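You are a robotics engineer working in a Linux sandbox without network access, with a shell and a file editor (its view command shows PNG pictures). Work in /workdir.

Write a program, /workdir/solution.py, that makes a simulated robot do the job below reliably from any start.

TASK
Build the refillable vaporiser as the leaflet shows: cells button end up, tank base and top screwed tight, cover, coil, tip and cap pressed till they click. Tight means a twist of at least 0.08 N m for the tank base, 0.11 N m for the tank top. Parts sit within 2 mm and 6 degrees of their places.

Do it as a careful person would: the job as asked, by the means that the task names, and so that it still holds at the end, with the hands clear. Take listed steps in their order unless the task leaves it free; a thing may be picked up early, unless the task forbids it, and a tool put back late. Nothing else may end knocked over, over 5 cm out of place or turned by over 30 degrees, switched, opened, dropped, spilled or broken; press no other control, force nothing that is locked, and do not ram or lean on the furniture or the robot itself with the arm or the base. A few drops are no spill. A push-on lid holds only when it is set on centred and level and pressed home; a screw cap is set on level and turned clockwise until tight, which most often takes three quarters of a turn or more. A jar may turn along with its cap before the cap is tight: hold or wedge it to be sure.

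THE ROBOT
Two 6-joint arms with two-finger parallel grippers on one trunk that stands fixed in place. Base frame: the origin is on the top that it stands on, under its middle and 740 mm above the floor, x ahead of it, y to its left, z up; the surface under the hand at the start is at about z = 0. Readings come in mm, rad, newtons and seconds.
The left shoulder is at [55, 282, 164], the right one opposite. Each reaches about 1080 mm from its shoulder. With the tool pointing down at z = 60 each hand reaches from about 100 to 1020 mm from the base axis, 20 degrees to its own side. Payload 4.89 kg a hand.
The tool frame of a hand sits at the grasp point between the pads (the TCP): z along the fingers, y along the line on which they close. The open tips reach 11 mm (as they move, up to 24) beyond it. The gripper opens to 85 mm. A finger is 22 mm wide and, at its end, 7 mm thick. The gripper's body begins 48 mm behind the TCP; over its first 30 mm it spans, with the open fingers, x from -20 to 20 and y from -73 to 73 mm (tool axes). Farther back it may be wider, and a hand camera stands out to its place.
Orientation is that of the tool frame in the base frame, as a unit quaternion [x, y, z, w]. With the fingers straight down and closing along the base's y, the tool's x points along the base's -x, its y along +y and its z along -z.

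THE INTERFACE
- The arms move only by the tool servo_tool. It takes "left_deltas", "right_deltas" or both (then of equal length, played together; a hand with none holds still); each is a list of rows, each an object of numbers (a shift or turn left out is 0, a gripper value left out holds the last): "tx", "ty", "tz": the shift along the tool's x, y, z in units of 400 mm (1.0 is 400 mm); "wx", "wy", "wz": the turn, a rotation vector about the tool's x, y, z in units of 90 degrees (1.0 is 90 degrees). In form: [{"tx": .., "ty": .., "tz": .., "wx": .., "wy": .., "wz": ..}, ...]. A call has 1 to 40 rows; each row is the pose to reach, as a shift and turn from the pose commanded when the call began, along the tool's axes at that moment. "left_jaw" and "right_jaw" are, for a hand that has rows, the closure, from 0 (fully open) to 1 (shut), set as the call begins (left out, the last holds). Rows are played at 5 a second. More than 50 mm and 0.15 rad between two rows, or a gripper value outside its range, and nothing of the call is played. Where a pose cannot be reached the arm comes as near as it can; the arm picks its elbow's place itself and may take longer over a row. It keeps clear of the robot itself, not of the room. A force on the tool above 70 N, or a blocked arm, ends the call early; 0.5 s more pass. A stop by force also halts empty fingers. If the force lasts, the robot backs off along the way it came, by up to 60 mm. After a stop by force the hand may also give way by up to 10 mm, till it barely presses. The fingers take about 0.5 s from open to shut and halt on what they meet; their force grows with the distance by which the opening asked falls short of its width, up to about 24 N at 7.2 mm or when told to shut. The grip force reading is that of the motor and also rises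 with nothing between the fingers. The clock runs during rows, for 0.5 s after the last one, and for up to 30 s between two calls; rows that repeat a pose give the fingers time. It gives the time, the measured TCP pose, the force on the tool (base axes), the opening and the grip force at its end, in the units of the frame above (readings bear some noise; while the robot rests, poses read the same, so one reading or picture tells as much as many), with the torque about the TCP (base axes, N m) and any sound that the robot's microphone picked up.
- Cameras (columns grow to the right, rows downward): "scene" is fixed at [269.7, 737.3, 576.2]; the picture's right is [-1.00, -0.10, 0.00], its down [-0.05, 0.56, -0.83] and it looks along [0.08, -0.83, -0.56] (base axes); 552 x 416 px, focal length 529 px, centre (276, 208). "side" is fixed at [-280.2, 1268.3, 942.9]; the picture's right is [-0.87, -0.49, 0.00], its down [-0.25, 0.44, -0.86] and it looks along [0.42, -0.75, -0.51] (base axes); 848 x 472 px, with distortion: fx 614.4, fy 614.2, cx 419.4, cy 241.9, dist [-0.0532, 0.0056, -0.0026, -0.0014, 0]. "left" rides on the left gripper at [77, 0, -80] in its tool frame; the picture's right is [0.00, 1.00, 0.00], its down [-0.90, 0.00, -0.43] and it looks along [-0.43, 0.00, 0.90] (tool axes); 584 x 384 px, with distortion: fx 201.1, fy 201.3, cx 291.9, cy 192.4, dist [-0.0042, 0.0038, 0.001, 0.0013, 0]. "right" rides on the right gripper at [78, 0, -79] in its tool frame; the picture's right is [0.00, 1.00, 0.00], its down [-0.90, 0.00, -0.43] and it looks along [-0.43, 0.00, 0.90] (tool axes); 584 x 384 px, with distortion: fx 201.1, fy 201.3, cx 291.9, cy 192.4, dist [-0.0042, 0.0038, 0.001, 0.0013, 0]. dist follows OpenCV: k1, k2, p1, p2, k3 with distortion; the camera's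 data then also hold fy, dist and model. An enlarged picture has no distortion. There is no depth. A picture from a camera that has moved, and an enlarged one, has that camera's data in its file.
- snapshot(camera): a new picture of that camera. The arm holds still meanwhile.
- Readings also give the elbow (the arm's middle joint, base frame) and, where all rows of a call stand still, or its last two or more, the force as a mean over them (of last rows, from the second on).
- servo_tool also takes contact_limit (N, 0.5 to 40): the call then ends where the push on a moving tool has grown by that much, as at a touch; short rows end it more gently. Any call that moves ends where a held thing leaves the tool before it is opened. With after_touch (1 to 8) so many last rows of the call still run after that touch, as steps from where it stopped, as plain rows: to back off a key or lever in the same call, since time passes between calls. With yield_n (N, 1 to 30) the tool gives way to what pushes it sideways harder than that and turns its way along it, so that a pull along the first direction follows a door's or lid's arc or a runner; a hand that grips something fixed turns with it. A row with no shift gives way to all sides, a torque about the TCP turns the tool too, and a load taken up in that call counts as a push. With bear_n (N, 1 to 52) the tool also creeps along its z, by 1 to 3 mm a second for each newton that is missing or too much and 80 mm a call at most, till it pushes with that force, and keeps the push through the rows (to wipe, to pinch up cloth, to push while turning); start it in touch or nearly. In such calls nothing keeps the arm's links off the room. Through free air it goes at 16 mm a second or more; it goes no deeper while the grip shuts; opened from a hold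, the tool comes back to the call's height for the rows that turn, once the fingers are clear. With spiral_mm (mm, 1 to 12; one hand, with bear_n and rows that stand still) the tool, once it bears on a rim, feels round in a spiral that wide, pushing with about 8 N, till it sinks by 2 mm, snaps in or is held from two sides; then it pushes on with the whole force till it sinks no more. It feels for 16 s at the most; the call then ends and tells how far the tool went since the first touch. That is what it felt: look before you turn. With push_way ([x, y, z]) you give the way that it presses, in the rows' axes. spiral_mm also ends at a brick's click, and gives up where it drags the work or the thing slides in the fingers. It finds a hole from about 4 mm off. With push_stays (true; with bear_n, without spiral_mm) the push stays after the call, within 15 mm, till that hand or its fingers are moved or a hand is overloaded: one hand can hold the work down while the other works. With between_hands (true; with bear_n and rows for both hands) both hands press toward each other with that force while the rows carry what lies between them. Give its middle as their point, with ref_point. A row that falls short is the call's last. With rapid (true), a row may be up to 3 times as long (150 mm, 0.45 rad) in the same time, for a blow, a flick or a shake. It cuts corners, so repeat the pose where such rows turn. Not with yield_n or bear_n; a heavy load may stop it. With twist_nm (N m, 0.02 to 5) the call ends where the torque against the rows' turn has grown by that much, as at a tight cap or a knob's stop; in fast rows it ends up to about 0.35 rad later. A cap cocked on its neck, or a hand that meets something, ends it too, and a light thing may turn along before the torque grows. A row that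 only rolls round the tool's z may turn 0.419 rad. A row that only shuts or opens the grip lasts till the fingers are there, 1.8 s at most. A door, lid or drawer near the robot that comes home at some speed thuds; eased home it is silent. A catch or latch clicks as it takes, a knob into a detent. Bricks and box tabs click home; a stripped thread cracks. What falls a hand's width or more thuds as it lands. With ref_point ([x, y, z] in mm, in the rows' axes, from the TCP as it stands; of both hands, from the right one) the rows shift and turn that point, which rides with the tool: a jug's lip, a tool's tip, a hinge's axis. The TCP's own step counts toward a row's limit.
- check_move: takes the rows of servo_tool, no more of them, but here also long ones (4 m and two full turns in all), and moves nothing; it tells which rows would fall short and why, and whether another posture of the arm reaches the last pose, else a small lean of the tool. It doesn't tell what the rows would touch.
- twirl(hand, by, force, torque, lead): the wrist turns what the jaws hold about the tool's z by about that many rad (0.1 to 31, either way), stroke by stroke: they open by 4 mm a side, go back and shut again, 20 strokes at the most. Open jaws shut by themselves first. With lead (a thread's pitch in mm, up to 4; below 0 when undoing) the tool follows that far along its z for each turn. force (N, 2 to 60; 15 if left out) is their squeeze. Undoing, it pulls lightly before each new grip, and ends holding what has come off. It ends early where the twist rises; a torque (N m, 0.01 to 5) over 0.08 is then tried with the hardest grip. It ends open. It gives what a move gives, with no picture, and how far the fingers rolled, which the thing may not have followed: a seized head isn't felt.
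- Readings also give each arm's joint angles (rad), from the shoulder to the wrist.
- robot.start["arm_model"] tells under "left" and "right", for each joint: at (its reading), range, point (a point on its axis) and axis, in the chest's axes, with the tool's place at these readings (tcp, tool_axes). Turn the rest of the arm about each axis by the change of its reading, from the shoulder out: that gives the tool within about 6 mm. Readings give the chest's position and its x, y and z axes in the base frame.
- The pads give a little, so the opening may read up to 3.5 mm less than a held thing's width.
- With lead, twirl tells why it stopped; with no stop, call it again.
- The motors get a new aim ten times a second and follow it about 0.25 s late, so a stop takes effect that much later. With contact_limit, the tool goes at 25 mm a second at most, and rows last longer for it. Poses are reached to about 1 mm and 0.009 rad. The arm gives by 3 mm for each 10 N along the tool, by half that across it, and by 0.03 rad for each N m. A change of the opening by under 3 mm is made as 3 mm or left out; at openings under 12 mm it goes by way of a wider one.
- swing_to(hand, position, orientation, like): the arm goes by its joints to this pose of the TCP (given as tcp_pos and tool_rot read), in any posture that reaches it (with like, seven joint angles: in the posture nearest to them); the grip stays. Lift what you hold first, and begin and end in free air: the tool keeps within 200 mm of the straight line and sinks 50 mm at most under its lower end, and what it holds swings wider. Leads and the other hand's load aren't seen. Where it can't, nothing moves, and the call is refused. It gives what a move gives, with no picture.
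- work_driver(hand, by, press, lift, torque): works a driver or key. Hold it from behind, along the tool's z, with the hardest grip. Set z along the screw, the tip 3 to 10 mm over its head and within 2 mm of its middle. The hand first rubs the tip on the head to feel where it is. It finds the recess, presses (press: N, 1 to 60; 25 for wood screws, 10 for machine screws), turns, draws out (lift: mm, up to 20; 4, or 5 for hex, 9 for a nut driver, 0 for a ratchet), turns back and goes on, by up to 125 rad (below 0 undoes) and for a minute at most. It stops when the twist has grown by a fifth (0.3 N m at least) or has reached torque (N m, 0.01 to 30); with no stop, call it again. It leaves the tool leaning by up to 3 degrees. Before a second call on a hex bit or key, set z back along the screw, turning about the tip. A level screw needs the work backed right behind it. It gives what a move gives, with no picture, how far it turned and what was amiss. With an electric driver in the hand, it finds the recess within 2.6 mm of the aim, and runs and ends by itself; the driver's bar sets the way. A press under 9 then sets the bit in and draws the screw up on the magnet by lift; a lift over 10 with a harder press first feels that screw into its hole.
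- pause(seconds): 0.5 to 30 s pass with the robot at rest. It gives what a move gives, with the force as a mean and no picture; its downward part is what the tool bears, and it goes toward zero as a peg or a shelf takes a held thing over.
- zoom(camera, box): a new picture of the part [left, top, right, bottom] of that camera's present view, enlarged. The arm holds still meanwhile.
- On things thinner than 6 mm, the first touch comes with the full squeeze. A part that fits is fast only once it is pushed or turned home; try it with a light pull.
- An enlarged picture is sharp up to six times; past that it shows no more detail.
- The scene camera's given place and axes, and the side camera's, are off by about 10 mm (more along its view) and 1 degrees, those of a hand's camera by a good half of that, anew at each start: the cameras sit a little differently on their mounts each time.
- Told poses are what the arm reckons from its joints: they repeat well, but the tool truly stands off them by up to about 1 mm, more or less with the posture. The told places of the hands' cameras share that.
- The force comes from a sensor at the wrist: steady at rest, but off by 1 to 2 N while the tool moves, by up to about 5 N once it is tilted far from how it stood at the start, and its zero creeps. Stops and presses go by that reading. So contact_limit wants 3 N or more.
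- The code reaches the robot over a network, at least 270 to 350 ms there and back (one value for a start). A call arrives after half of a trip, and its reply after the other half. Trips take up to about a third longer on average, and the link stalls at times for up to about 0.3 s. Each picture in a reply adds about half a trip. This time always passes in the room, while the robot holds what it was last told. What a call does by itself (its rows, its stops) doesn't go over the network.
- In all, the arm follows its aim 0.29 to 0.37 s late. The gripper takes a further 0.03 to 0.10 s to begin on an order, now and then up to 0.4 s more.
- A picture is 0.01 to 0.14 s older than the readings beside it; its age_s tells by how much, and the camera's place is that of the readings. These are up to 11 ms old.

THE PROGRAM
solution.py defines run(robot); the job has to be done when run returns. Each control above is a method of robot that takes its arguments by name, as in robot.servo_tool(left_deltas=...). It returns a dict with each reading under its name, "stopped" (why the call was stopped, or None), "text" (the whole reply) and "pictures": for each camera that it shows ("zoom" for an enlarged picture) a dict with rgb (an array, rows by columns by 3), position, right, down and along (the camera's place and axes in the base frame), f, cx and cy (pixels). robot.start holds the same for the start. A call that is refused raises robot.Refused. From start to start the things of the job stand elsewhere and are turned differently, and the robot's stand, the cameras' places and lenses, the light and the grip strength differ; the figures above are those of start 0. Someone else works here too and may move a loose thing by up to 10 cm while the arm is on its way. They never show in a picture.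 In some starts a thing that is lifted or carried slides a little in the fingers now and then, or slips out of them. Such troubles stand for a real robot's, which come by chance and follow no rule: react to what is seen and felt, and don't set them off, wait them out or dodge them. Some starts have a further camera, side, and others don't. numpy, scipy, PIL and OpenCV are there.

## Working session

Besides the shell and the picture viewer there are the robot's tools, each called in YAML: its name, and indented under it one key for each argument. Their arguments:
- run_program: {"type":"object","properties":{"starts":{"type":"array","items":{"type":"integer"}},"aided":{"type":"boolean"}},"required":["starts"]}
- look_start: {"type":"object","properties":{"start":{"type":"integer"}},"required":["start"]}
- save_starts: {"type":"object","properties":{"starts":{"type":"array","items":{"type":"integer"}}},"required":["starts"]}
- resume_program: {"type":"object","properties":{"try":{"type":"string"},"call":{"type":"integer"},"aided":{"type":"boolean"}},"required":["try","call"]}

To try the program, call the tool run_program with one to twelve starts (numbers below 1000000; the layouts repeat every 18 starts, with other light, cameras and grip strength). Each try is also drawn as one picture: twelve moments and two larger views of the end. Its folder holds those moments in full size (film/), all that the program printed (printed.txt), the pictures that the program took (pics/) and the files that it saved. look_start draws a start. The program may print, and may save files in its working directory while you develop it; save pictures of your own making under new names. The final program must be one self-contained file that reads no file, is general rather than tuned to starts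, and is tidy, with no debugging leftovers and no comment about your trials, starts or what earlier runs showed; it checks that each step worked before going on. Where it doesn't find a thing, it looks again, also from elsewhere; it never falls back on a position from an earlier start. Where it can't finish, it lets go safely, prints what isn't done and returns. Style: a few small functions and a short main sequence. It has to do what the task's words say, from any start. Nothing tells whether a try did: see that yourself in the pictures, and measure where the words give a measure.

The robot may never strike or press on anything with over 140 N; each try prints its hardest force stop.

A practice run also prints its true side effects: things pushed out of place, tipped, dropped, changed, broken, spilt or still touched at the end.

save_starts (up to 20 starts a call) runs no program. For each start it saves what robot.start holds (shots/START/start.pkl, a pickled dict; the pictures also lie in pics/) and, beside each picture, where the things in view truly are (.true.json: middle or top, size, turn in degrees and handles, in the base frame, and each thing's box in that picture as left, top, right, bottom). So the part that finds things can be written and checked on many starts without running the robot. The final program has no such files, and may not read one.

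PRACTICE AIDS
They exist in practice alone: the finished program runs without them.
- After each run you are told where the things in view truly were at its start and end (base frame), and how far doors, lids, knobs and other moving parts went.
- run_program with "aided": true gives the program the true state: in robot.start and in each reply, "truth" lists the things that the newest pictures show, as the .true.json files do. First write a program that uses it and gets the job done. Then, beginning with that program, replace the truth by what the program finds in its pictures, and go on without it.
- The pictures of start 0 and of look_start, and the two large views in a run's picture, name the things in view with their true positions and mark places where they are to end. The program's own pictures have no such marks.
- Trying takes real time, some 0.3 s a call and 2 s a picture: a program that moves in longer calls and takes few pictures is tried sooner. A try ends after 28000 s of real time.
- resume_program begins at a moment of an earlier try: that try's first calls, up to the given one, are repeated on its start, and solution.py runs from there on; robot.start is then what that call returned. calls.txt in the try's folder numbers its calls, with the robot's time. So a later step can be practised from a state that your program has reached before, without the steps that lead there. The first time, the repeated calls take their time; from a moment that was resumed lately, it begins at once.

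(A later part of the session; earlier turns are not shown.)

```bash
cd /workdir; cat src/70_looking.py src/80_skills.py src/90_main.py
```

```text
# ------------------------------------------------------------- looking about

STATIONS = [(330, 370, -60, -10), (400, 240, -90, 0), (260, 150, -90, -20), (200, -10, 0, -20), (350, -210, 50, -20),
            (400, -220, -175, 0), (310, -70, -175, -20)]        # x, y, yaw and pitch of the tool over the bench
SEARCH_ORDER = ("body", "first cell", "second cell", "seal ring", "air ring", "dust cap", "coil", "drip tip", "cover",
                "tank top", "tank base", "tube")                # the most striking first


def survey(hand):
    """Pictures of the whole bench, each time from a little elsewhere."""
    chance, views = np.random.default_rng(hand.bench.surveys), []
    for x, y, yaw, pitch in STATIONS + chance.uniform(-1, 1, (len(STATIONS), 4)) * (35, 35, 25, 0) * (hand.bench.surveys > 0):
        try:
            hand.travel(pose((x, y, 250), heading(yaw * DEG, pitch * DEG)), 85)
        except Setback:
            continue
        views += [hand.zoom(vec(*corner), .5) for corner in itertools.product((0, .5), repeat=2)]
    hand.bench.surveys += 1
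    if len(views) < 12:
        raise Setback("too little of the bench can be seen")
    return views


def tune_camera(hand, views, ring):
    """Calibrates the hand's camera on a ring, which it looks at from all round."""
    hand.bench.tint = table_tint(views)
    chart_room(hand.bench, views)
    spots = likely_spots(hand.bench, views, ring, ring.colour)[:4]
    if not len(spots):
        raise Setback(f"the {ring.name} is not to be seen")
    spot = max(spots, key=lambda spot: sum(identify([view], ring, [spot], 20)[0][1] for view in views))
    spot, chosen, close = carry(calibrate(hand, views, ring, spot)[0], ring.middle), [], []
    for pitch, slant, distance in ((0, 0, LOOKING_DISTANCE), (0, .5, LOOKING_DISTANCE), (0, 0, 320), (.35, .45, 230)):
        poses = [hand.viewpoint(spot, heading(yaw, pitch), distance, slant) for yaw in circle(18)]
        free = [T for T, gap in zip(poses, hand.room(poses, 85)) if gap > 15]
        chosen += free[len(chosen) // 3::len(free) // 3 + 1][:3]
    for T in sorted(chosen, key=lambda T: joints_for(T, hand.side)[5]):
        hand.travel(T)
        close.append(hand.picture(spot[None], 50))
    if calibrate(hand, views + close, ring, spot)[1] < 7:
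        raise Setback("the pictures don't agree on how the camera sits")
    hand.tuned = True
    return close


def locate(bench, views, part):
    """The pose, clear of the other parts, at which the views show a part best, or None."""
    signs = {"body": {"red": 3, "dark": 3}, "tube": {"glass": 10, "sheen": 6}}.get(part.name, {part.colour: 24})
    spots = np.vstack([likely_spots(bench, views, part, colour)[:count] for colour, count in signs.items()])
    for T, rating in identify(views, part, spots, 8 + part.size / 2):
        if rating > .06 and distance_to(bench.parts, carry(T, part.middle)) > 4:
            return T
    return None


def find_parts(hand):
    """Looks the whole bench over for the body and the loose parts, and charts everything else."""
    bench = hand.bench
    loose = sorted((part for part in bench.parts if not part.laid), key=lambda part: SEARCH_ORDER.index(part.name))
    bench.level = max(80, bench.parts[0].height + 10)
    views = survey(hand)
    close = [] if hand.tuned else tune_camera(hand, views, next(part for part in loose if part.colour == "orange"))
    chart_room(bench, views)
    for part in bench.parts:
        part.place = None
    for part in loose:
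        part.place = locate(bench, views, part)
    chart_clutter(bench, views + close)
    bench.level, bench.in_doubt, bench.parts[0].measured = 0, False, False


def measure(views, part, point):
    """The pose of a part that close views show near a point, or None."""
    found = [(0.015, None)]
    for T, rating in identify(views, part, [point], 13)[:8]:
        if rating > .05:
            free_turn = .1 * (not part.round or T[2, 2] ** 2 < .99)
            fitted, borne = fit(views, part, T, vec(3, 3, 1.5, 0, 0, free_turn))
            found.append((borne ** 2 * rating, shifted(fitted, (T - fitted)[2, 3] * Z)))
    return max(found, key=lambda pair: pair[0])[1]


def inspect(hand, part, yaw):
    """Measures from close by where a part is and how it rests."""
    hand.bench.rebuild([part])
    point, views = carry(part.place, part.middle), []
    for T in lookouts(hand, carry(part.place, part.middle * (1 + (part.height > 70))), yaw):
        hand.travel(T, LOOKING_OPENING)
        views.append(hand.picture(point[None], part.size + 14))
    part.place = measure(views, part, point)
    if part.place is None:
        part.mistaken.append(point)
        raise Setback(f"the {part.name} is not where it was seen")


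def still_there(hand, part):
    """Whether a new picture shows a part where it was measured: by its edges alone, or by a search round about."""
    view = hand.picture(part.outposts(part.place), 12)
    is_body = part is hand.bench.parts[0]
    T, borne = fit([view], part, part.place, vec(2, 2, 0, 0, 0, 0), view.camera)
    if borne < .42:
        T, rating = search([view], part, part.place, 8, by_colour=not is_body, axes=view.camera[:3, :2].T)
        if rating < (.35 if is_body else .05):
            return False
    return norm((T - part.place)[:3, 3]) < 3


def seen_off(hand, part, T):
    """How far from a pose a new picture shows a part's colours; endless where it doesn't show them."""
    view = hand.picture(part.outposts(T), 12)
    found, rating = search([view], part, T, 8, axes=view.camera[:3, :2].T)
    return norm((found - T)[:3, 3]) if rating > .07 else np.inf


def sight_seat(hand, body, part):
    """Measures the body's top from over a part's seat. Returns the tool's pose at that seat."""
    seat = seat_pose(hand, body, part)
    top = carry(body.place, vec(*part.seat[:2], body.height))
    hand.travel(hand.viewpoint(top, seat[:3, :3], LOOKING_DISTANCE), None if hand.grasp else LOOKING_OPENING)
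    view = hand.picture(carry(body.place, vec((-30, 0, 70), (STACK, 0, body.height))), 25)
    T = search([view], body, body.place, 5, .06, by_colour=False)[0]
    T, borne = fit([view], body, T, vec(3, 3, 0, 0, 0, .05), lowest=55)
    T, top_borne = fit([view], body, T, vec(2, 2, 0, 0, 0, .002), lowest=body.height - 22)
    if max(borne, top_borne) < .42:
        body.place = None
        raise Setback("the body is not where it was")
    seat, body.place = T @ inv(body.place) @ seat, T
    return seat


def sight_hold(hand, part, hold):
    """How a part near the given pose in the tool's frame seems to sit there. It can only have sunk and swung."""
    T, hinge, pivot = hand.tool @ hold, hand.tool[:3, 1], carry(inv(hold), (fingertip(hand.opening) - 6) * Z)
    view = hand.picture(part.outposts(T), 10)
    poses = np.array([shifted(turned(T, swing * hinge, carry(T, pivot)), -drop * Z)
                      for drop in np.arange(-2, 10, .5) for swing in np.linspace(-.15, .15, 9)])
    sunk = poses[Sight(view, part, T).rate_edges(poses, 1).argmax()]
    frame = pose(axes=turn((yaw_of(hinge) - np.pi / 2) * Z))
    near, far = (fit([view], part, guess, vec(.1, 1, 1.5, 0, .02, 0), frame, pivot=pivot) for guess in (T, sunk))
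    return inv(hand.tool) @ (far[0] if far[1] > 1.25 * near[1] else near[0])


# ------------------------------------------------------------------ handling

def holding(hand, width):
    return hand.grip_force > .8 and width - 7 < hand.opening < width + 2.5


def take(hand, grasp):
    part = grasp.part
    above = raised_over(grasp.tool, grasp.opening, part.top())
    hand.travel(above, grasp.opening)
    in_place = still_there(hand, part)
    if in_place:
        hand.line(grasp.tool, 6, contact_limit=5)
        in_place = still_there(hand, part)
    hold, part.place = inv(hand.tool) @ part.place, None
    if not in_place:
        raise Setback(f"the {part.name} has moved")
    if norm((hold - grasp.hold)[:3, 3]) > 3:
        raise Setback(f"the fingers met something on their way to the {part.name}")
    seeming = sight_hold(hand, part, hold)
    hand.jaws(grasp.width - part.squeeze)
    if not holding(hand, grasp.width):
        hand.jaws(grasp.opening)
        raise Setback(f"the fingers missed the {part.name}")
    grasp.bias = inv(seeming) @ hold
    grasp.hold = shifted(hold, (grasp.hold - hold)[1, 3] * Y)
    hand.grasp = grasp
    hand.line(above, 10)
    if not holding(hand, grasp.width):
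        raise Setback(f"the {part.name} has slipped out")


def check_hold(hand):
    """Takes up how the held part has slid in the fingers, and returns by how much."""
    grasp = hand.grasp
    if not holding(hand, grasp.width):
        raise Setback(f"the {grasp.part.name} has slipped out")
    if grasp.squashed:
        return 0
    hold = sight_hold(hand, grasp.part, grasp.hold @ inv(grasp.bias)) @ grasp.bias
    hold = shifted(hold, (grasp.hold - hold)[1, 3] * Y)
    slide = norm(grasp.part.outposts(hold) - grasp.part.outposts(grasp.hold), axis=1).max()
    if slide > 1.2:
        grasp.hold = hold
    return slide


def let_go(hand):
    hand.jaws(hand.grasp.opening)
    hand.grasp = None


def put_down(hand):
    """Sets the held part on a free spot of the bench."""
    grasp, part = hand.grasp, hand.grasp.part
    hand.bench.rebuild()
    if (goal := landing(hand, grasp)) is None:
        raise Setback(f"there is no room to set the {part.name} down")
    hand.travel(shifted(goal, 30 * Z))
    check_hold(hand)
    goal = shifted(goal, -part.outposts(goal @ grasp.hold)[:, 2].min() * Z)
    if not hand.line(shifted(goal, 7 * Z), 4, contact_limit=4)["stopped"]:
        hand.line(shifted(goal, -6 * Z), 1, contact_limit=3)
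    T = hand.tool @ grasp.hold
    part.place = part.resting(carry(T, part.middle), T[:3, :3])
    part.landings.append(T[:3, 3])
    let_go(hand)
    hand.line(raised_over(hand.tool, grasp.opening, part.top()), 10)


def slip_in(hand, part, goal, offsets):
    """Lowers the held part toward its seat, at one offset after the other till it enters."""
    def excess():
        return hand.tool[2, 3] - goal[2, 3]
    for offset in offsets:
        aside = goal @ pose((*offset, 0))
        hand.line(shifted(aside, excess() * Z))
        if not hand.line(shifted(aside, -3.5 * Z), 2.5, contact_limit=4)["stopped"]:
            return False
        if excess() > 2:
            hand.servo([hand.aim] * 8, bear_n=6)
            hand.relax()
        if not holding(hand, part.width):
            return False
        if excess() < part.slack:
            return True
        hand.rise(3)
    return False


def lay(hand, body, part, seat):
    """Brings the held part onto its seat."""
    ring = [(np.cos(a), np.sin(a)) for a in circle(6)]
    headroom, part.brought = (body.height - part.seat[2] + 14) * Z, True
    for offsets in (vec((0, 0), *ring) * 1.1, vec((0, 0), *ring)[:, ::-1] * 2):
        hand.travel(shifted(seat, headroom))
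        if not still_there(hand, body):
            body.measured = False
            raise Setback("the body has moved")
        if check_hold(hand) > 4:
            raise Setback(f"the {part.name} has slid in the fingers")
        hold = hand.grasp.hold
        axes = seat[:3, :3] @ turn(np.cross(Z, hold[:3, 2]))
        goal, hand.clicked = pose(carry(body.place, part.seat) - axes @ hold[:3, 3], axes), False
        if hand.grasp.squashed:         # it gets round again, and drops, once it is let go
            hand.line(shifted(goal, headroom - 13 * Z), 4)
            let_go(hand)
        elif part.rim:                  # it would tip in the fingers at the rim, so it is let go there
            hand.line(shifted(goal, part.rim * Z), 3)
        if part.rim or slip_in(hand, part, goal, offsets):
            part.laid = True
            return
        hand.line(shifted(seat, headroom), 10)
        seat = sight_seat(hand, body, part)
    raise Setback(f"the {part.name} doesn't go onto its seat")


def crosswise(hand, body, part):
    """The tool's axes as they are and, for a ring, turned by as much of a right angle as there is room for."""
    hand.bench.rebuild([body, part])
    angle = np.clip(max(free_roll(hand, hand.tool), key=abs), -np.pi / 2, np.pi / 2)
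    return [hand.aim[:3, :3] @ turn(by * Z) for by in (0, angle)[:1 + (part.tamp > 0)]]


def centre(hand, body, part, seat):
    """Nudges a ring that hangs over its seat to the middle, from four sides."""
    for axes in crosswise(hand, body, part):
        hand.line(pose(seat[:3, 3] + 3 * Z, axes), 4, contact_limit=4)
        hand.jaws(part.width + .7)
        hand.jaws(part.width + 1.5 * LEEWAY)


def press(hand, part, home):
    """Presses down with the fingertips, till the part clicks if it is one that does. Returns whether it is home."""
    above = shifted(home, (part.slack + 8) * Z)
    hand.line(above, 15)
    part.laid = bool(hand.line(shifted(home, -4 * Z), 2, contact_limit=4)["stopped"])
    for force in ((12, 20, 30, 40, 50) if part.clicks else (10, 20) if part.rim else (9,)) * part.laid:
        hand.servo([hand.aim] * 8, bear_n=force)
        if hand.clicked:
            break
    hand.relax()
    is_home = part.laid and hand.tool[2, 3] - home[2, 3] < 2 and (hand.clicked or not part.clicks)
    hand.line(above, 15)
    return is_home


def tamp(hand, body, part):
    """Presses a part home. One that may hang aslant on a rim is pressed over that from two sides, and looked at."""
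    home = carry(body.place, part.seat + ((part.rim or part.height) + fingertip(part.tamp)) * Z)
    hand.line(pose(home + (part.slack + 8) * Z, hand.aim[:3, :3]), 15)
    hand.jaws(part.tamp)
    needed, results = 1 + (part.rim > 0), []
    for aside, axes in itertools.product((0, 1.2, -1.2), crosswise(hand, body, part)):
        results.append(press(hand, part, pose(home + aside * axes[:, 1], axes)))
        if (is_home := sum(results[-needed:]) == needed) or not part.laid:
            break
    hand.rise(25)
    if is_home and part.rim:
        miss = seen_off(hand, part, body.place @ pose(part.seat))
        is_home, part.laid = miss < 2.5, miss < np.inf
    if not is_home:
        raise Setback(f"the {part.name} is not {'home' if part.laid else 'on its seat'}")


def grip_again(hand, part):
    hand.jaws(part.width - part.squeeze)
    if not holding(hand, part.width):
        hand.jaws(part.width + LEEWAY)
        part.laid = False
        raise Setback(f"the {part.name} is not on its seat")


def ease_off(hand, part):
    """Opens the jaws round a screw part, and keeps them where they grip it best: they sink once a push has ended."""
    hand.relax()
    goal = hand.tool
    if hand.grasp is not None:
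        goal = goal @ hand.grasp.hold @ pose(part.gripped_at(), hand.grasp.hold[:3, :3].T)
    goal = shifted(goal, max((part.seat + part.gripped_at())[2] - goal[2, 3], 0) * Z)
    hand.jaws(part.width + LEEWAY)
    hand.grasp = None
    for _ in range(3):
        hand.line(goal)
        if abs(hand.tool - goal)[2, 3] < .8:
            break


def tighten(hand, part):
    """Turns on in small steps, bearing down so that the body stays. Returns whether the twist was reached."""
    hand.pause()
    idle = hand.torque[2]
    grip_again(hand, part)
    for step in range(12):
        hand.roll(.07, .1, bear_n=13 + step)
        if tight := hand.torque[2] - idle > part.twist:
            break
    ease_off(hand, part)
    return tight


def screw(hand, body, part):
    """Screws a part down, stroke by stroke, and tightens it."""
    hand.bench.rebuild([body, part])
    for _ in range(18):
        back, ahead = free_roll(hand, hand.tool)
        if hand.grasp is None:
            hand.roll(back, .4)
            ahead -= back
            grip_again(hand, part)
        firm = hand.roll(ahead, .2 if hand.grasp is None else .14, bear_n=9, twist_nm=.07)["stopped"]
        ease_off(hand, part)
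        if firm:
            back, ahead = free_roll(hand, hand.tool)
            hand.roll(min(max(ahead - 1, back), 0), .4)
            if tighten(hand, part):
                body.place = shifted(body.place, (hand.tool[:3, 3] - carry(body.place, part.seat)) * (1, 1, 0))
                return
    raise Setback(f"the {part.name} doesn't get tight")


def fasten(hand, body, part):
    """Makes a part fast that lies on its seat, and counts it to the body from then on."""
    if hand.grasp is None:
        seat = sight_seat(hand, body, part)
        opening = part.width + 1.5 * LEEWAY
        hand.travel(raised_over(seat, opening, part.seat[2] + part.height + part.slack), opening)
        if part.twist:
            hand.line(shifted(seat, 3 * Z), 4, contact_limit=4)
        elif part.tamp:
            centre(hand, body, part, seat)
    elif not part.twist:
        let_go(hand)
    if part.twist:
        body.measured = False
        screw(hand, body, part)
    tamp(hand, body, part)
    body.absorb(part)
    hand.bench.parts.remove(part)


# ------------------------------------------------------------- the sequence

def fetch(hand, part):
    """Takes a part. Returns whether it is held as it is built in; if not, it has been set down in a better way."""
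    inspect(hand, part, yaw_of(-choose_grasp(hand, part, checked=False).tool[:3, 0]))
    grasp = choose_grasp(hand, part)
    take(hand, grasp)
    if not grasp.for_building:
        put_down(hand)
    return grasp.for_building


def make_room(hand):
    """Lifts both hands, and stretches the other arm upward."""
    for each in (hand, hand.other):
        each.line(shifted(each.tool, max(360 - each.tool[2, 3], 0) * Z))
    hand.bench.rebuild()
    hand.bench.admit(np.vstack([hand.spheres(), hand.other.spheres()]))
    if hand.other.route(PARKED, 85) is None:
        hand.swing(ASIDE)
    hand.other.swing(PARKED)


def advance(hand, body, part):
    """Takes the next step toward having a part built in."""
    hand.bench.rebuild([body])
    if abs(hand.other.joints - PARKED).max() > .3:
        make_room(hand)
    elif hand.bench.in_doubt or body.place is None or part.place is None and not part.laid:
        find_parts(hand)
        part.laid |= part.brought and (part.place is None or bool(part.mistaken))
    elif not body.measured:
        inspect(hand, body, yaw_of(body.place[:3, 0]))
        body.measured = True
    elif part.laid:
        fasten(hand, body, part)
    elif not workable(hand, body.place, 0 if body.height > 77 else 4):
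        body.measured = False
        fetch(hand, body)
    else:
        seat = sight_seat(hand, body, part)
        if fetch(hand, part):
            lay(hand, body, part, seat)
            fasten(hand, body, part)


def recover(hand, body):
    """Gets the hand empty and clear of the work. What has slipped out over its seat may lie there."""
    if (grasp := hand.grasp) is not None and (grasp.part.laid or not holding(hand, grasp.width)):
        if grasp.for_building and body.place is not None:
            grasp.part.laid |= norm((hand.tool @ grasp.hold)[:2, 3] - carry(body.place, grasp.part.seat)[:2]) < 5
        let_go(hand)
    if hand.tool[2, 3] < 220 and joints_for(shifted(hand.tool, 40 * Z), hand.side) is not None:
        hand.rise(40)
    if hand.grasp is not None:
        put_down(hand)


def build_in(hand, body, part):
    """Works at a part till it is in and fast. Returns whether it is."""
    hand.wariness, troubled, last_setback = 0, False, None
    for _ in range(MOST_STEPS):
        try:
            if troubled:
                recover(hand, body)
            troubled = False
            advance(hand, body, part)
        except (Setback, hand.robot.Refused) as setback:
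            print(f"Setback: {setback}")
            hand.bench.in_doubt |= str(setback) == last_setback
            troubled, last_setback = True, str(setback)
        if part not in hand.bench.parts:
            return True
    return False


def withdraw(hand, body):
    """Leaves the work; what the hand can't take anywhere else, it sets down on the spot."""
    try:
        recover(hand, body)
    except (Setback, hand.robot.Refused):
        if hand.grasp is not None:
            hand.line(shifted(hand.tool, -hand.tool[2, 3] * Z), 4, contact_limit=4)
            let_go(hand)
            hand.rise(60)


def run(robot):
    body, *parts = make_kit()
    bench = Bench([body, *parts])
    hand, other = Hand(robot, "left", bench), Hand(robot, "right", bench)
    hand.other, other.other = other, hand
    for part in parts:
        if not build_in(hand, body, part):
            break
    withdraw(hand, body)
    left = [part.name for part in parts if part in bench.parts]
    print("Not done: " + ", ".join(left) if left else "The vaporiser is built.")
```

```bash
cd /workdir; cat src/40_vision.py src/45_chart.py
```

```text
# ------------------------------------------------------------------ pictures

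LENS_LEAN = 25.5 * DEG
LOOKING_DISTANCE, LOOKING_OPENING = 215, 45
NOMINAL_MOUNT = pose((77, 0, -80), turn(-LENS_LEAN * Y) @ turn(np.pi / 2 * Z))
HUES = {"red": (-34, 16), "orange": (-4, 9), "yellow": (18, 11), "green": (125, 28)}     # degrees: middle, half width


def ramp(value, nothing, all_of_it):
    return np.clip((value - nothing) / (all_of_it - nothing), 0, 1)


def sample(image, pixels):
    flat = np.resize(pixels.astype(np.float32).reshape(-1, 2), (pixels.size // 2048 + 1, 1024, 2))
    values = cv2.remap(image, flat, None, cv2.INTER_LINEAR, borderMode=cv2.BORDER_REPLICATE)
    return values.reshape(-1, *image.shape[2:])[:pixels.size // 2].reshape(*pixels.shape[:-1], *image.shape[2:])


def tints(rgb):
    """How warm, how green and how light each pixel is. The first two don't change with the exposure."""
    red, green, blue = np.moveaxis(np.log(cv2.GaussianBlur(np.float32(rgb), (0, 0), 0.8) + 10), -1, 0)
    return red - blue, green - (red + blue) / 2, (red + green + blue) / 3


def glass_maps(warm, green, light, table, table_tint, pixels_per_mm):
    """Glass shows where it faces up: a rim as a light ridge, a flank as a sheen that is lighter and paler than the table."""
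    def over_table(values):
        return cv2.GaussianBlur(values, (0, 0), blur) - cv2.blur(table * values, wide) / (cv2.blur(table, wide) + 1e-3)
    blur = max(0.8, 0.5 * pixels_per_mm)
    wide, narrow, glint, fringe = ((int(mm * pixels_per_mm) | 1,) * 2 for mm in (60, 7, 3, 5))
    ridge = cv2.morphologyEx(cv2.GaussianBlur(light, (0, 0), blur), cv2.MORPH_TOPHAT, np.ones(narrow))
    bluish = np.uint8((warm / table_tint[0] > .4) & (abs(green - table_tint[1]) < .13))
    bluish = cv2.erode(cv2.morphologyEx(bluish, cv2.MORPH_CLOSE, np.ones(glint)), np.ones(glint))
    return {"glass": ramp(ridge, .025, .08) * (cv2.erode(table, np.ones(fringe)) > .3),
            "sheen": ramp(over_table(light), .04, .12) * ramp(over_table(warm), 0, .04) * bluish}


def colour_maps(rgb, table_tint, pixels_per_mm):
    """For each colour's name, how clearly each pixel shows it, from 0 to 1."""
    warm, green, light = tints(rgb)
    hue, vivid = np.arctan2(green, warm) / DEG, ramp(np.hypot(warm, green), .15, .3)
    maps = {name: vivid * ramp(abs(hue - middle), half + 3, half - 3) for name, (middle, half) in HUES.items()}
    table = ramp(warm / table_tint[0], .5, .7) * ramp(abs(green - table_tint[1]), .16, .1) * ramp(light, 3.4, 3.7)
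    grey = np.clip(1 - table - sum(maps.values()), 0, 1)
    lighter = light - np.percentile(light[table >= min(table.max(), .9)], 70)
    dark = np.maximum(grey * ramp(lighter, .3, .1), ramp(lighter, -.6, -.9) * (1 - maps["green"]) * (1 - maps["red"]))
    maps.update(glass_maps(warm, green, light, table, table_tint, pixels_per_mm), table=table, grey=grey, dark=dark)
    return {name: np.uint8(255 * values) for name, values in maps.items()}


class View:
    """A picture from a hand's camera, with the robot as it stood at that time."""

    def __init__(self, picture, hand):
        self.rgb, self.focal = np.asarray(picture["rgb"]), picture["f"]
        self.centre = vec(picture["cx"], picture["cy"]) - 0.5
        self.hand, self.tool, self.opening, self.grasp = hand, hand.tool, hand.opening, hand.grasp
        self.screens = np.vstack([hand.spheres(), hand.other.spheres(), STAND])
        self.size = vec(*self.rgb.shape[1::-1])
        self.blurs = {}

    @property
    def camera(self):
        return self.tool @ self.hand.mount

    @cached_property
    def maps(self):
        return colour_maps(self.rgb, self.hand.bench.tint, self.focal / max(self.camera[2, 3], 200))

    @cached_property
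    def unscreened(self):
        """A coarse mask of the pixels in which the robot doesn't show."""
        grid = np.moveaxis(np.mgrid[0:self.size[1]:4, 0:self.size[0]:4][::-1], 0, -1)
        rays = unit(np.dstack([(grid - self.centre) / self.focal, np.ones(grid.shape[:2])]))
        middles, radii = carry(inv(self.camera), self.screens[:, :3]), self.screens[:, 3] + 3
        outside = norm(middles, axis=1) > radii + 5
        limits = np.sqrt(norm(middles[outside], axis=1) ** 2 - radii[outside] ** 2)
        return np.float32((rays @ middles[outside].T < limits).all(-1))

    def screen(self, spheres=np.zeros((0, 4))):
        """Adds spheres through which it doesn't see, and has the mask drawn anew."""
        self.screens = np.vstack([self.screens, spheres])
        vars(self).pop("unscreened", None)

    def pixels(self, in_camera):
        return self.centre + self.focal * in_camera[..., :2] / np.maximum(in_camera[..., 2:], 1)

    def project(self, points):
        return self.pixels(carry(inv(self.camera), points))

    def shows(self, pixels):
        return ((pixels > 1) & (pixels < self.size - 2)).all(-1)

    def shows_freely(self, pixels):
        return self.shows(pixels) & (sample(self.unscreened, pixels / 4) > .9)

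    def share(self, colour, pixels):
        return sample(self.maps[colour], pixels) / np.float32(255)

    def colours(self, pixels, blur):
        if blur not in self.blurs:
            self.blurs[blur] = cv2.GaussianBlur(np.sqrt(self.rgb + np.float32(8)) * 20, (0, 0), blur)
        return sample(self.blurs[blur], pixels)

    def trace(self, pieces, in_camera):
        """The visible edge points of a shape, their pixels and their normals in the picture."""
        in_tool = self.hand.mount @ in_camera
        screens = [(block, in_tool) for block in finger_blocks(self.opening)]
        if self.grasp is not None and self.grasp.part.pieces is not pieces:
            screens += [(piece, inv(self.grasp.hold) @ in_tool) for piece in self.grasp.part.pieces]
        points, ways = outline(pieces, inv(in_camera)[:3, 3], screens)
        pixels = self.pixels(carry(in_camera, points))
        normals = unit(self.pixels(carry(in_camera, points + 0.1 * ways)) - pixels)[:, ::-1] * (1, -1)
        return points, pixels, normals

    def nearest_edges(self, pixels, normals, reach):
        """How far along each normal the nearest clear edge lies, and how clear it is (0 to 1)."""
        steps = np.arange(-reach - 1, reach + 1.1, 0.5)
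        rays = pixels[:, None] + normals[:, None] * steps[:, None]
        profile = sum(self.colours(rays + k * normals[:, None, ::-1] * (1, -1), 1.0) for k in (-1.5, 0, 1.5)) / 3
        slope = norm(profile[:, 2:] - profile[:, :-2], axis=2)
        before, at, after, steps = slope[:, :-2], slope[:, 1:-1], slope[:, 2:], steps[2:-2]
        clear = ((at >= before) & (at > after)) * at ** 2 / (at ** 2 + 9)
        best = np.arange(len(at)), np.argmax(clear * at ** 0.25 * np.exp(-(steps / reach) ** 2), 1)
        finer = 0.25 * (after - before)[best] / np.maximum((2 * at - before - after)[best], 1e-6)
        return steps[best[1]] + np.clip(finer, -.25, .25), clear[best] * self.shows(pixels)


# ------------------------------------------------------------ fitting shapes

class Sight:
    """How a part at about a given pose should show in a view. It rates stacks of poses near that one, from 0 to 1."""

    def __init__(self, view, part, T):
        self.view, self.part, self.in_camera = view, part, inv(view.camera) @ T
        self.colour = "sheen" if part.colour == "glass" and T[2, 2] < .9 else part.colour

    @cached_property
    def edges(self):
        points, _, normals = self.view.trace(self.part.pieces, self.in_camera)
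        return thinned(points, 120), thinned(normals, 120)

    @cached_property
    def looks(self):
        return self.part.looks(inv(self.in_camera)[:3, 3], self.colour)

    def pixels(self, points, poses):
        poses = inv(self.view.camera) @ poses
        return self.view.pixels(points @ poses[:, :3, :3].transpose(0, 2, 1) + poses[:, None, :3, 3])

    def rate_edges(self, poses, grain):
        points, normals = self.edges
        if len(points) < 10:
            return np.zeros(len(poses))
        pixels = self.pixels(points, poses)
        blur = max(1.0, round(0.5 * grain * self.view.focal / norm(self.in_camera[:3, 3])))
        across, along = (norm(self.view.colours(pixels + way * blur, blur) - self.view.colours(pixels - way * blur, blur), axis=-1)
                         for way in (normals, normals[:, ::-1] * (1, -1)))
        return (np.maximum(across - along, 0) / (across + 6) * self.view.shows(pixels)).mean(1)

    def rate_colours(self, poses):
        def share(colour, points):
            return self.view.share(colour, self.pixels(points, poses)).mean(1)
        groups, beside = self.looks
        if not groups or not len(beside):
            return np.zeros(len(poses))
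        logs = [np.log(share(colour, points) + .02) for colour, _, points in groups]
        within = np.exp(np.average(logs, 0, [weight for _, weight, _ in groups]))
        return within * (1 - share(self.colour, beside))


def around(T, pivot, reach, count, turns=(0,), axes=(X, Y)):
    """A stack of poses near T: shifted within reach along two axes, and turned about the third."""
    steps = np.linspace(-reach, reach, count)
    shifts = np.zeros((count * count, 4, 4))
    shifts[:, :3, 3] = vec(*itertools.product(steps, steps)) @ vec(*axes)
    return np.vstack([turned(T, angle * np.cross(*axes), carry(T, pivot)) + shifts for angle in turns])


def search(views, part, T, reach, turning=0.0, by_colour=True, axes=(X, Y)):
    """The pose near T, in the plane of two axes, at which the part's edges and colours fit best, and its rating."""
    sights = [Sight(view, part, T) for view in views]
    while reach > 0.4:
        poses = around(T, part.middle, reach, 7, np.unique(np.linspace(-turning, turning, 5)), axes)
        ratings = np.mean([sight.rate_edges(poses, reach / 3) * (sight.rate_colours(poses) if by_colour else 1)
                           for sight in sights], 0)
        T, reach, turning = poses[ratings.argmax()], reach / 2.5, turning / 2.5
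    return T, ratings.max()


def nudged(T, change, pivot=np.zeros(3)):
    """T after a shift and a turn (three numbers each, in the outer axes) about one of its own points."""
    return shifted(turned(T, change[3:6], carry(T, pivot)), change[:3])


def fit(views, part, guess, leeway, frame=np.eye(4), lowest=-1, pivot=None):
    """Lays the part's edges, from a height upward, on those of the pictures, within a leeway along the frame's axes.
    Returns its pose, and the share of its edges that the pictures bear out."""
    def placed(x):
        return frame @ nudged(inv(frame) @ guess, x * leeway, part.middle if pivot is None else pivot)

    def misfit(x):
        rows, T = [x], placed(x)
        for view, points, edges, normals, clear in matches:
            miss = ((view.project(carry(T, points)) - edges) * normals).sum(1)
            rows.append(clear * miss / np.sqrt((1 + abs(miss)) * len(miss) / 150))
        return np.concatenate(rows)
    x = np.zeros(6)
    for reach in (6, 4, 2.5, 2):
        matches, borne = [], [[0]]
        for view in views:
            traced = view.trace(part.pieces, inv(view.camera) @ placed(x))
            points, pixels, normals = (rows[traced[0][:, 2] > lowest] for rows in traced)
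            if len(points) > 10:
                offsets, clear = view.nearest_edges(pixels, normals, reach)
                matches.append((view, points, pixels + normals * offsets[:, None], normals, clear))
                borne.append(clear * (abs(offsets) < 1.3))
        x = least_squares(misfit, x, max_nfev=8).x
    return placed(x), np.concatenate(borne).mean()


def views_of(views, point, radius):
    """The views that show a ball round the point most nearly."""
    rim = point + radius * np.vstack([np.eye(3), -np.eye(3)])
    whole = [view for view in views if view.shows_freely(view.project(rim)).sum() >= 5]
    return sorted(whole, key=lambda view: norm(view.camera[:3, 3] - point))[:4]


def identify(views, part, spots, reach):
    """The ways in which the part may rest near one of the spots, with their ratings, best first."""
    guesses = []
    for spot in spots:
        chosen = views_of(views, vec(*spot[:2], part.height / 2), part.size / 2)
        for T in part.rests(spot) if chosen else ():
            poses = around(T, part.middle, reach, int(np.clip(reach * 12 / part.size, 7, 17)) | 1)
            ratings = np.mean([Sight(view, part, T).rate_colours(poses) for view in chosen], 0)
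            guesses.append((ratings.max() * len(chosen) / (len(chosen) + .7), poses[ratings.argmax()], chosen))
    guesses.sort(key=lambda guess: -guess[0])
    found, tried, axis = [], [], 2 if part.round else 0
    for first, T, chosen in guesses:
        alike = any(norm((T - S)[:2, 3]) < part.size / 2 and abs(T - S)[2].max() < .01 and T[:3, axis] @ S[:3, axis] > .9
                    for S in tried)
        if first > guesses[0][0] / 2.5 and not alike and len(tried) < 40:
            tried.append(T)
            upright = abs(T[2, 2]) > .99 and part.round
            T, rating = search(chosen, part, T, 3 + part.size / 12, 0 if upright else min(.3, 10 / part.size))
            doubts = sum(norm(T[:2, 3] - spot[:2]) < 20 for spot in part.mistaken) + 0.4 * (T[2, 2] < .99)
            found.append((T, rating * 0.6 ** doubts * len(chosen) / (len(chosen) + .7)))
    return sorted(found, key=lambda pair: -pair[1]) or [(None, 0.0)]


def calibrate(hand, views, part, spot):
    """Finds how the camera sits on the hand, from where the views see the middle of a part that stands near the spot.
    Returns the part's pose and the number of views that agree on it."""
    def misfit(x, height):
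        hand.mount = nudged(NOMINAL_MOUNT, x[:6] * vec(5, 5, 6, .01, .01, .01))
        misses = [(view.project(x[6:]) - pixel) / view.focal * 1e5 / norm(view.camera[:3, 3] - x[6:]) for view, pixel in seen]
        return np.r_[x[:6], np.ravel(misses) / np.sqrt(1 + np.ravel(misses) ** 2 / 8), (x[8] - height[0]) / height[1]]
    seen = []
    for view in views:
        T, rating = identify([view], part, [spot], 20)[0]
        if rating > .1:
            seen.append((view, view.project(carry(fit([view], part, T, vec(3, 3, 10, 0, 0, 0), view.camera)[0], part.middle))))
    x = least_squares(misfit, np.r_[np.zeros(6), spot[:2], 10], args=[(10, 30)]).x
    T = min(part.rests(x[6:]), key=lambda T: abs(carry(T, part.middle)[2] - x[8]))
    result = least_squares(misfit, x, args=[(carry(T, part.middle)[2], .3)])
    misses = misfit(result.x, (0, 1))[6:-1].reshape(-1, 2)
    for view in views:
        view.screen()
    return shifted(T, (result.x[6:] - x[6:]) * (1, 1, 0)), (norm(misses, axis=1) < 1.6).sum()


# ------------------------------------------------------- charting the bench

def grid(step):
    """Points of the bench top, by x and y."""
    x, y = np.mgrid[-120:800:step, -760:640:step].astype(np.float32)
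    return np.dstack([x, y, 0 * x])


def gather(views, colour, points):
    """For each view, how clearly it shows the colour at each point; NaN where it doesn't show the point."""
    shown = np.full((len(views), *points.shape[:-1]), np.nan, np.float32)
    for view, values in zip(views, shown):
        pixels = view.project(points)
        free = view.shows_freely(pixels)
        values[free] = view.share(colour, pixels[free])
    return shown


def table_tint(views):
    points = grid(10)[18:48, 45:105]
    pixels = [(view, (seen := view.project(points))[view.shows_freely(seen)]) for view in views]
    return np.median(np.vstack([sample(np.dstack(tints(view.rgb)[:2]), at) for view, at in pixels]), 0)


def table_behind(views, points):
    """How clearly any view sees the table through each point; NaN where none shows the point."""
    return np.fmax.reduce(gather(views, "table", points))


def chart_room(bench, views):
    """Finds the bench's edges and the leaflets that lean on it."""
    top = grid(4)
    seen = table_behind(views, top)
    table = ndimage.binary_opening(seen > .5, np.ones((7, 7)))
    bench.front_edge = top[table.sum(1) > .6 * np.isfinite(seen).sum(1), 0, 0].min() + 8
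    bench.back_wall = top[table.sum(1) > 10, 0, 0].max() - 12
    bench.right_wall = top[0, table.sum(0) > 10, 1].min() + 12
    holes = sum(table_behind(views, top + z * vec(BOARD_SLOPE, 0, 1)) > .5 for z in (15, 40, 70, 100, 140, 180))
    board = (table_behind(views, top + 2 * Z) < .5) & (holes < 2) & (top[..., 0] > 300)
    board = ndimage.binary_opening(board, np.ones((3, 5)))
    board = ndimage.binary_propagation(ndimage.binary_opening(board, np.ones((3, 45))), mask=board)
    edge = np.where(board, top[..., 0] - 3, 2000).min(0)
    edge[edge > ndimage.minimum_filter1d(edge, 41) + 40] = 2000       # shade beside a leaflet
    bench.rows, bench.board_edge = top[0, :, 1], ndimage.minimum_filter1d(edge, 7)


def distance_to(parts, points):
    """How far each point lies from the parts, seen from above."""
    shadows = [carry(part.place, np.vstack([part.skin, part.middle]))[:, :2] for part in parts if part.place is not None]
    return cKDTree(np.vstack(shadows + [vec(0, 0)])).query(points[..., :2], distance_upper_bound=200)[0]


def chart_clutter(bench, views):
    """Finds what else stands on the bench, layer by layer: space is free where a view sees the table through it."""
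    for view, part in itertools.product(views, bench.parts):
        if part.place is not None:
            view.screen(np.insert(part.outposts(part.place), 3, part.size / 6, axis=1))
    top, clutter = grid(4), []
    taken = (table_behind(views, top + 2 * Z) < .5) & bench.holds(top)
    from_robot = np.min([norm(top - foot * (1, 1, 0), axis=2) for foot in (0 * X, SHOULDER, SHOULDER * (1, -1, 1))], 0)
    posted = [part for part in bench.parts if part.post and part.place is not None and part.place[2, 3] > 5]
    allowed = (ndimage.binary_dilation(taken, iterations=3) & (from_robot > 115)
               & (distance_to(bench.parts, top) > 9) & (distance_to(posted, top) > 17))
    taken = ndimage.binary_opening(taken & allowed, np.ones((2, 2)))
    for height in (2, 8, 14, 20, 28, 38, 50, 65, 80, 95, 110, 125):
        taken = ndimage.binary_dilation(taken) & allowed
        taken[taken] = np.nan_to_num(table_behind(views, top[taken] + height * Z), nan=height < 25) < .5
        clutter.append(top[taken] + height * Z)
    bench.clutter = np.vstack(clutter)


def likely_spots(bench, views, part, colour):
    """The places where the views agree on a patch of a colour of the part that no other part accounts for."""
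    points = grid(3)
    spread = min(part.size / 2.2, 12) / 3
    score = np.zeros(points.shape[:2], np.float32)
    heights = (8, 30) if part.size > 30 else (8, part.post + 3 if part.post else part.height)
    for height in {"glass": [part.height], "sheen": [16]}.get(colour, heights):
        shown = gather(views, colour, points + height * Z)
        mean = np.nansum(shown, 0) / (np.isfinite(shown).sum(0) + .5)
        score = np.maximum(score, ndimage.gaussian_filter(mean, spread) - ndimage.gaussian_filter(mean, 2.5 * spread))
    peaks = (score == ndimage.maximum_filter(score, 7)) & (score > 0.01) & bench.holds(points) & (points[..., 1] < 470)
    spots = points[peaks][np.argsort(-score[peaks])]
    return spots[distance_to([other for other in bench.parts if other is not part], spots) > 8]
```

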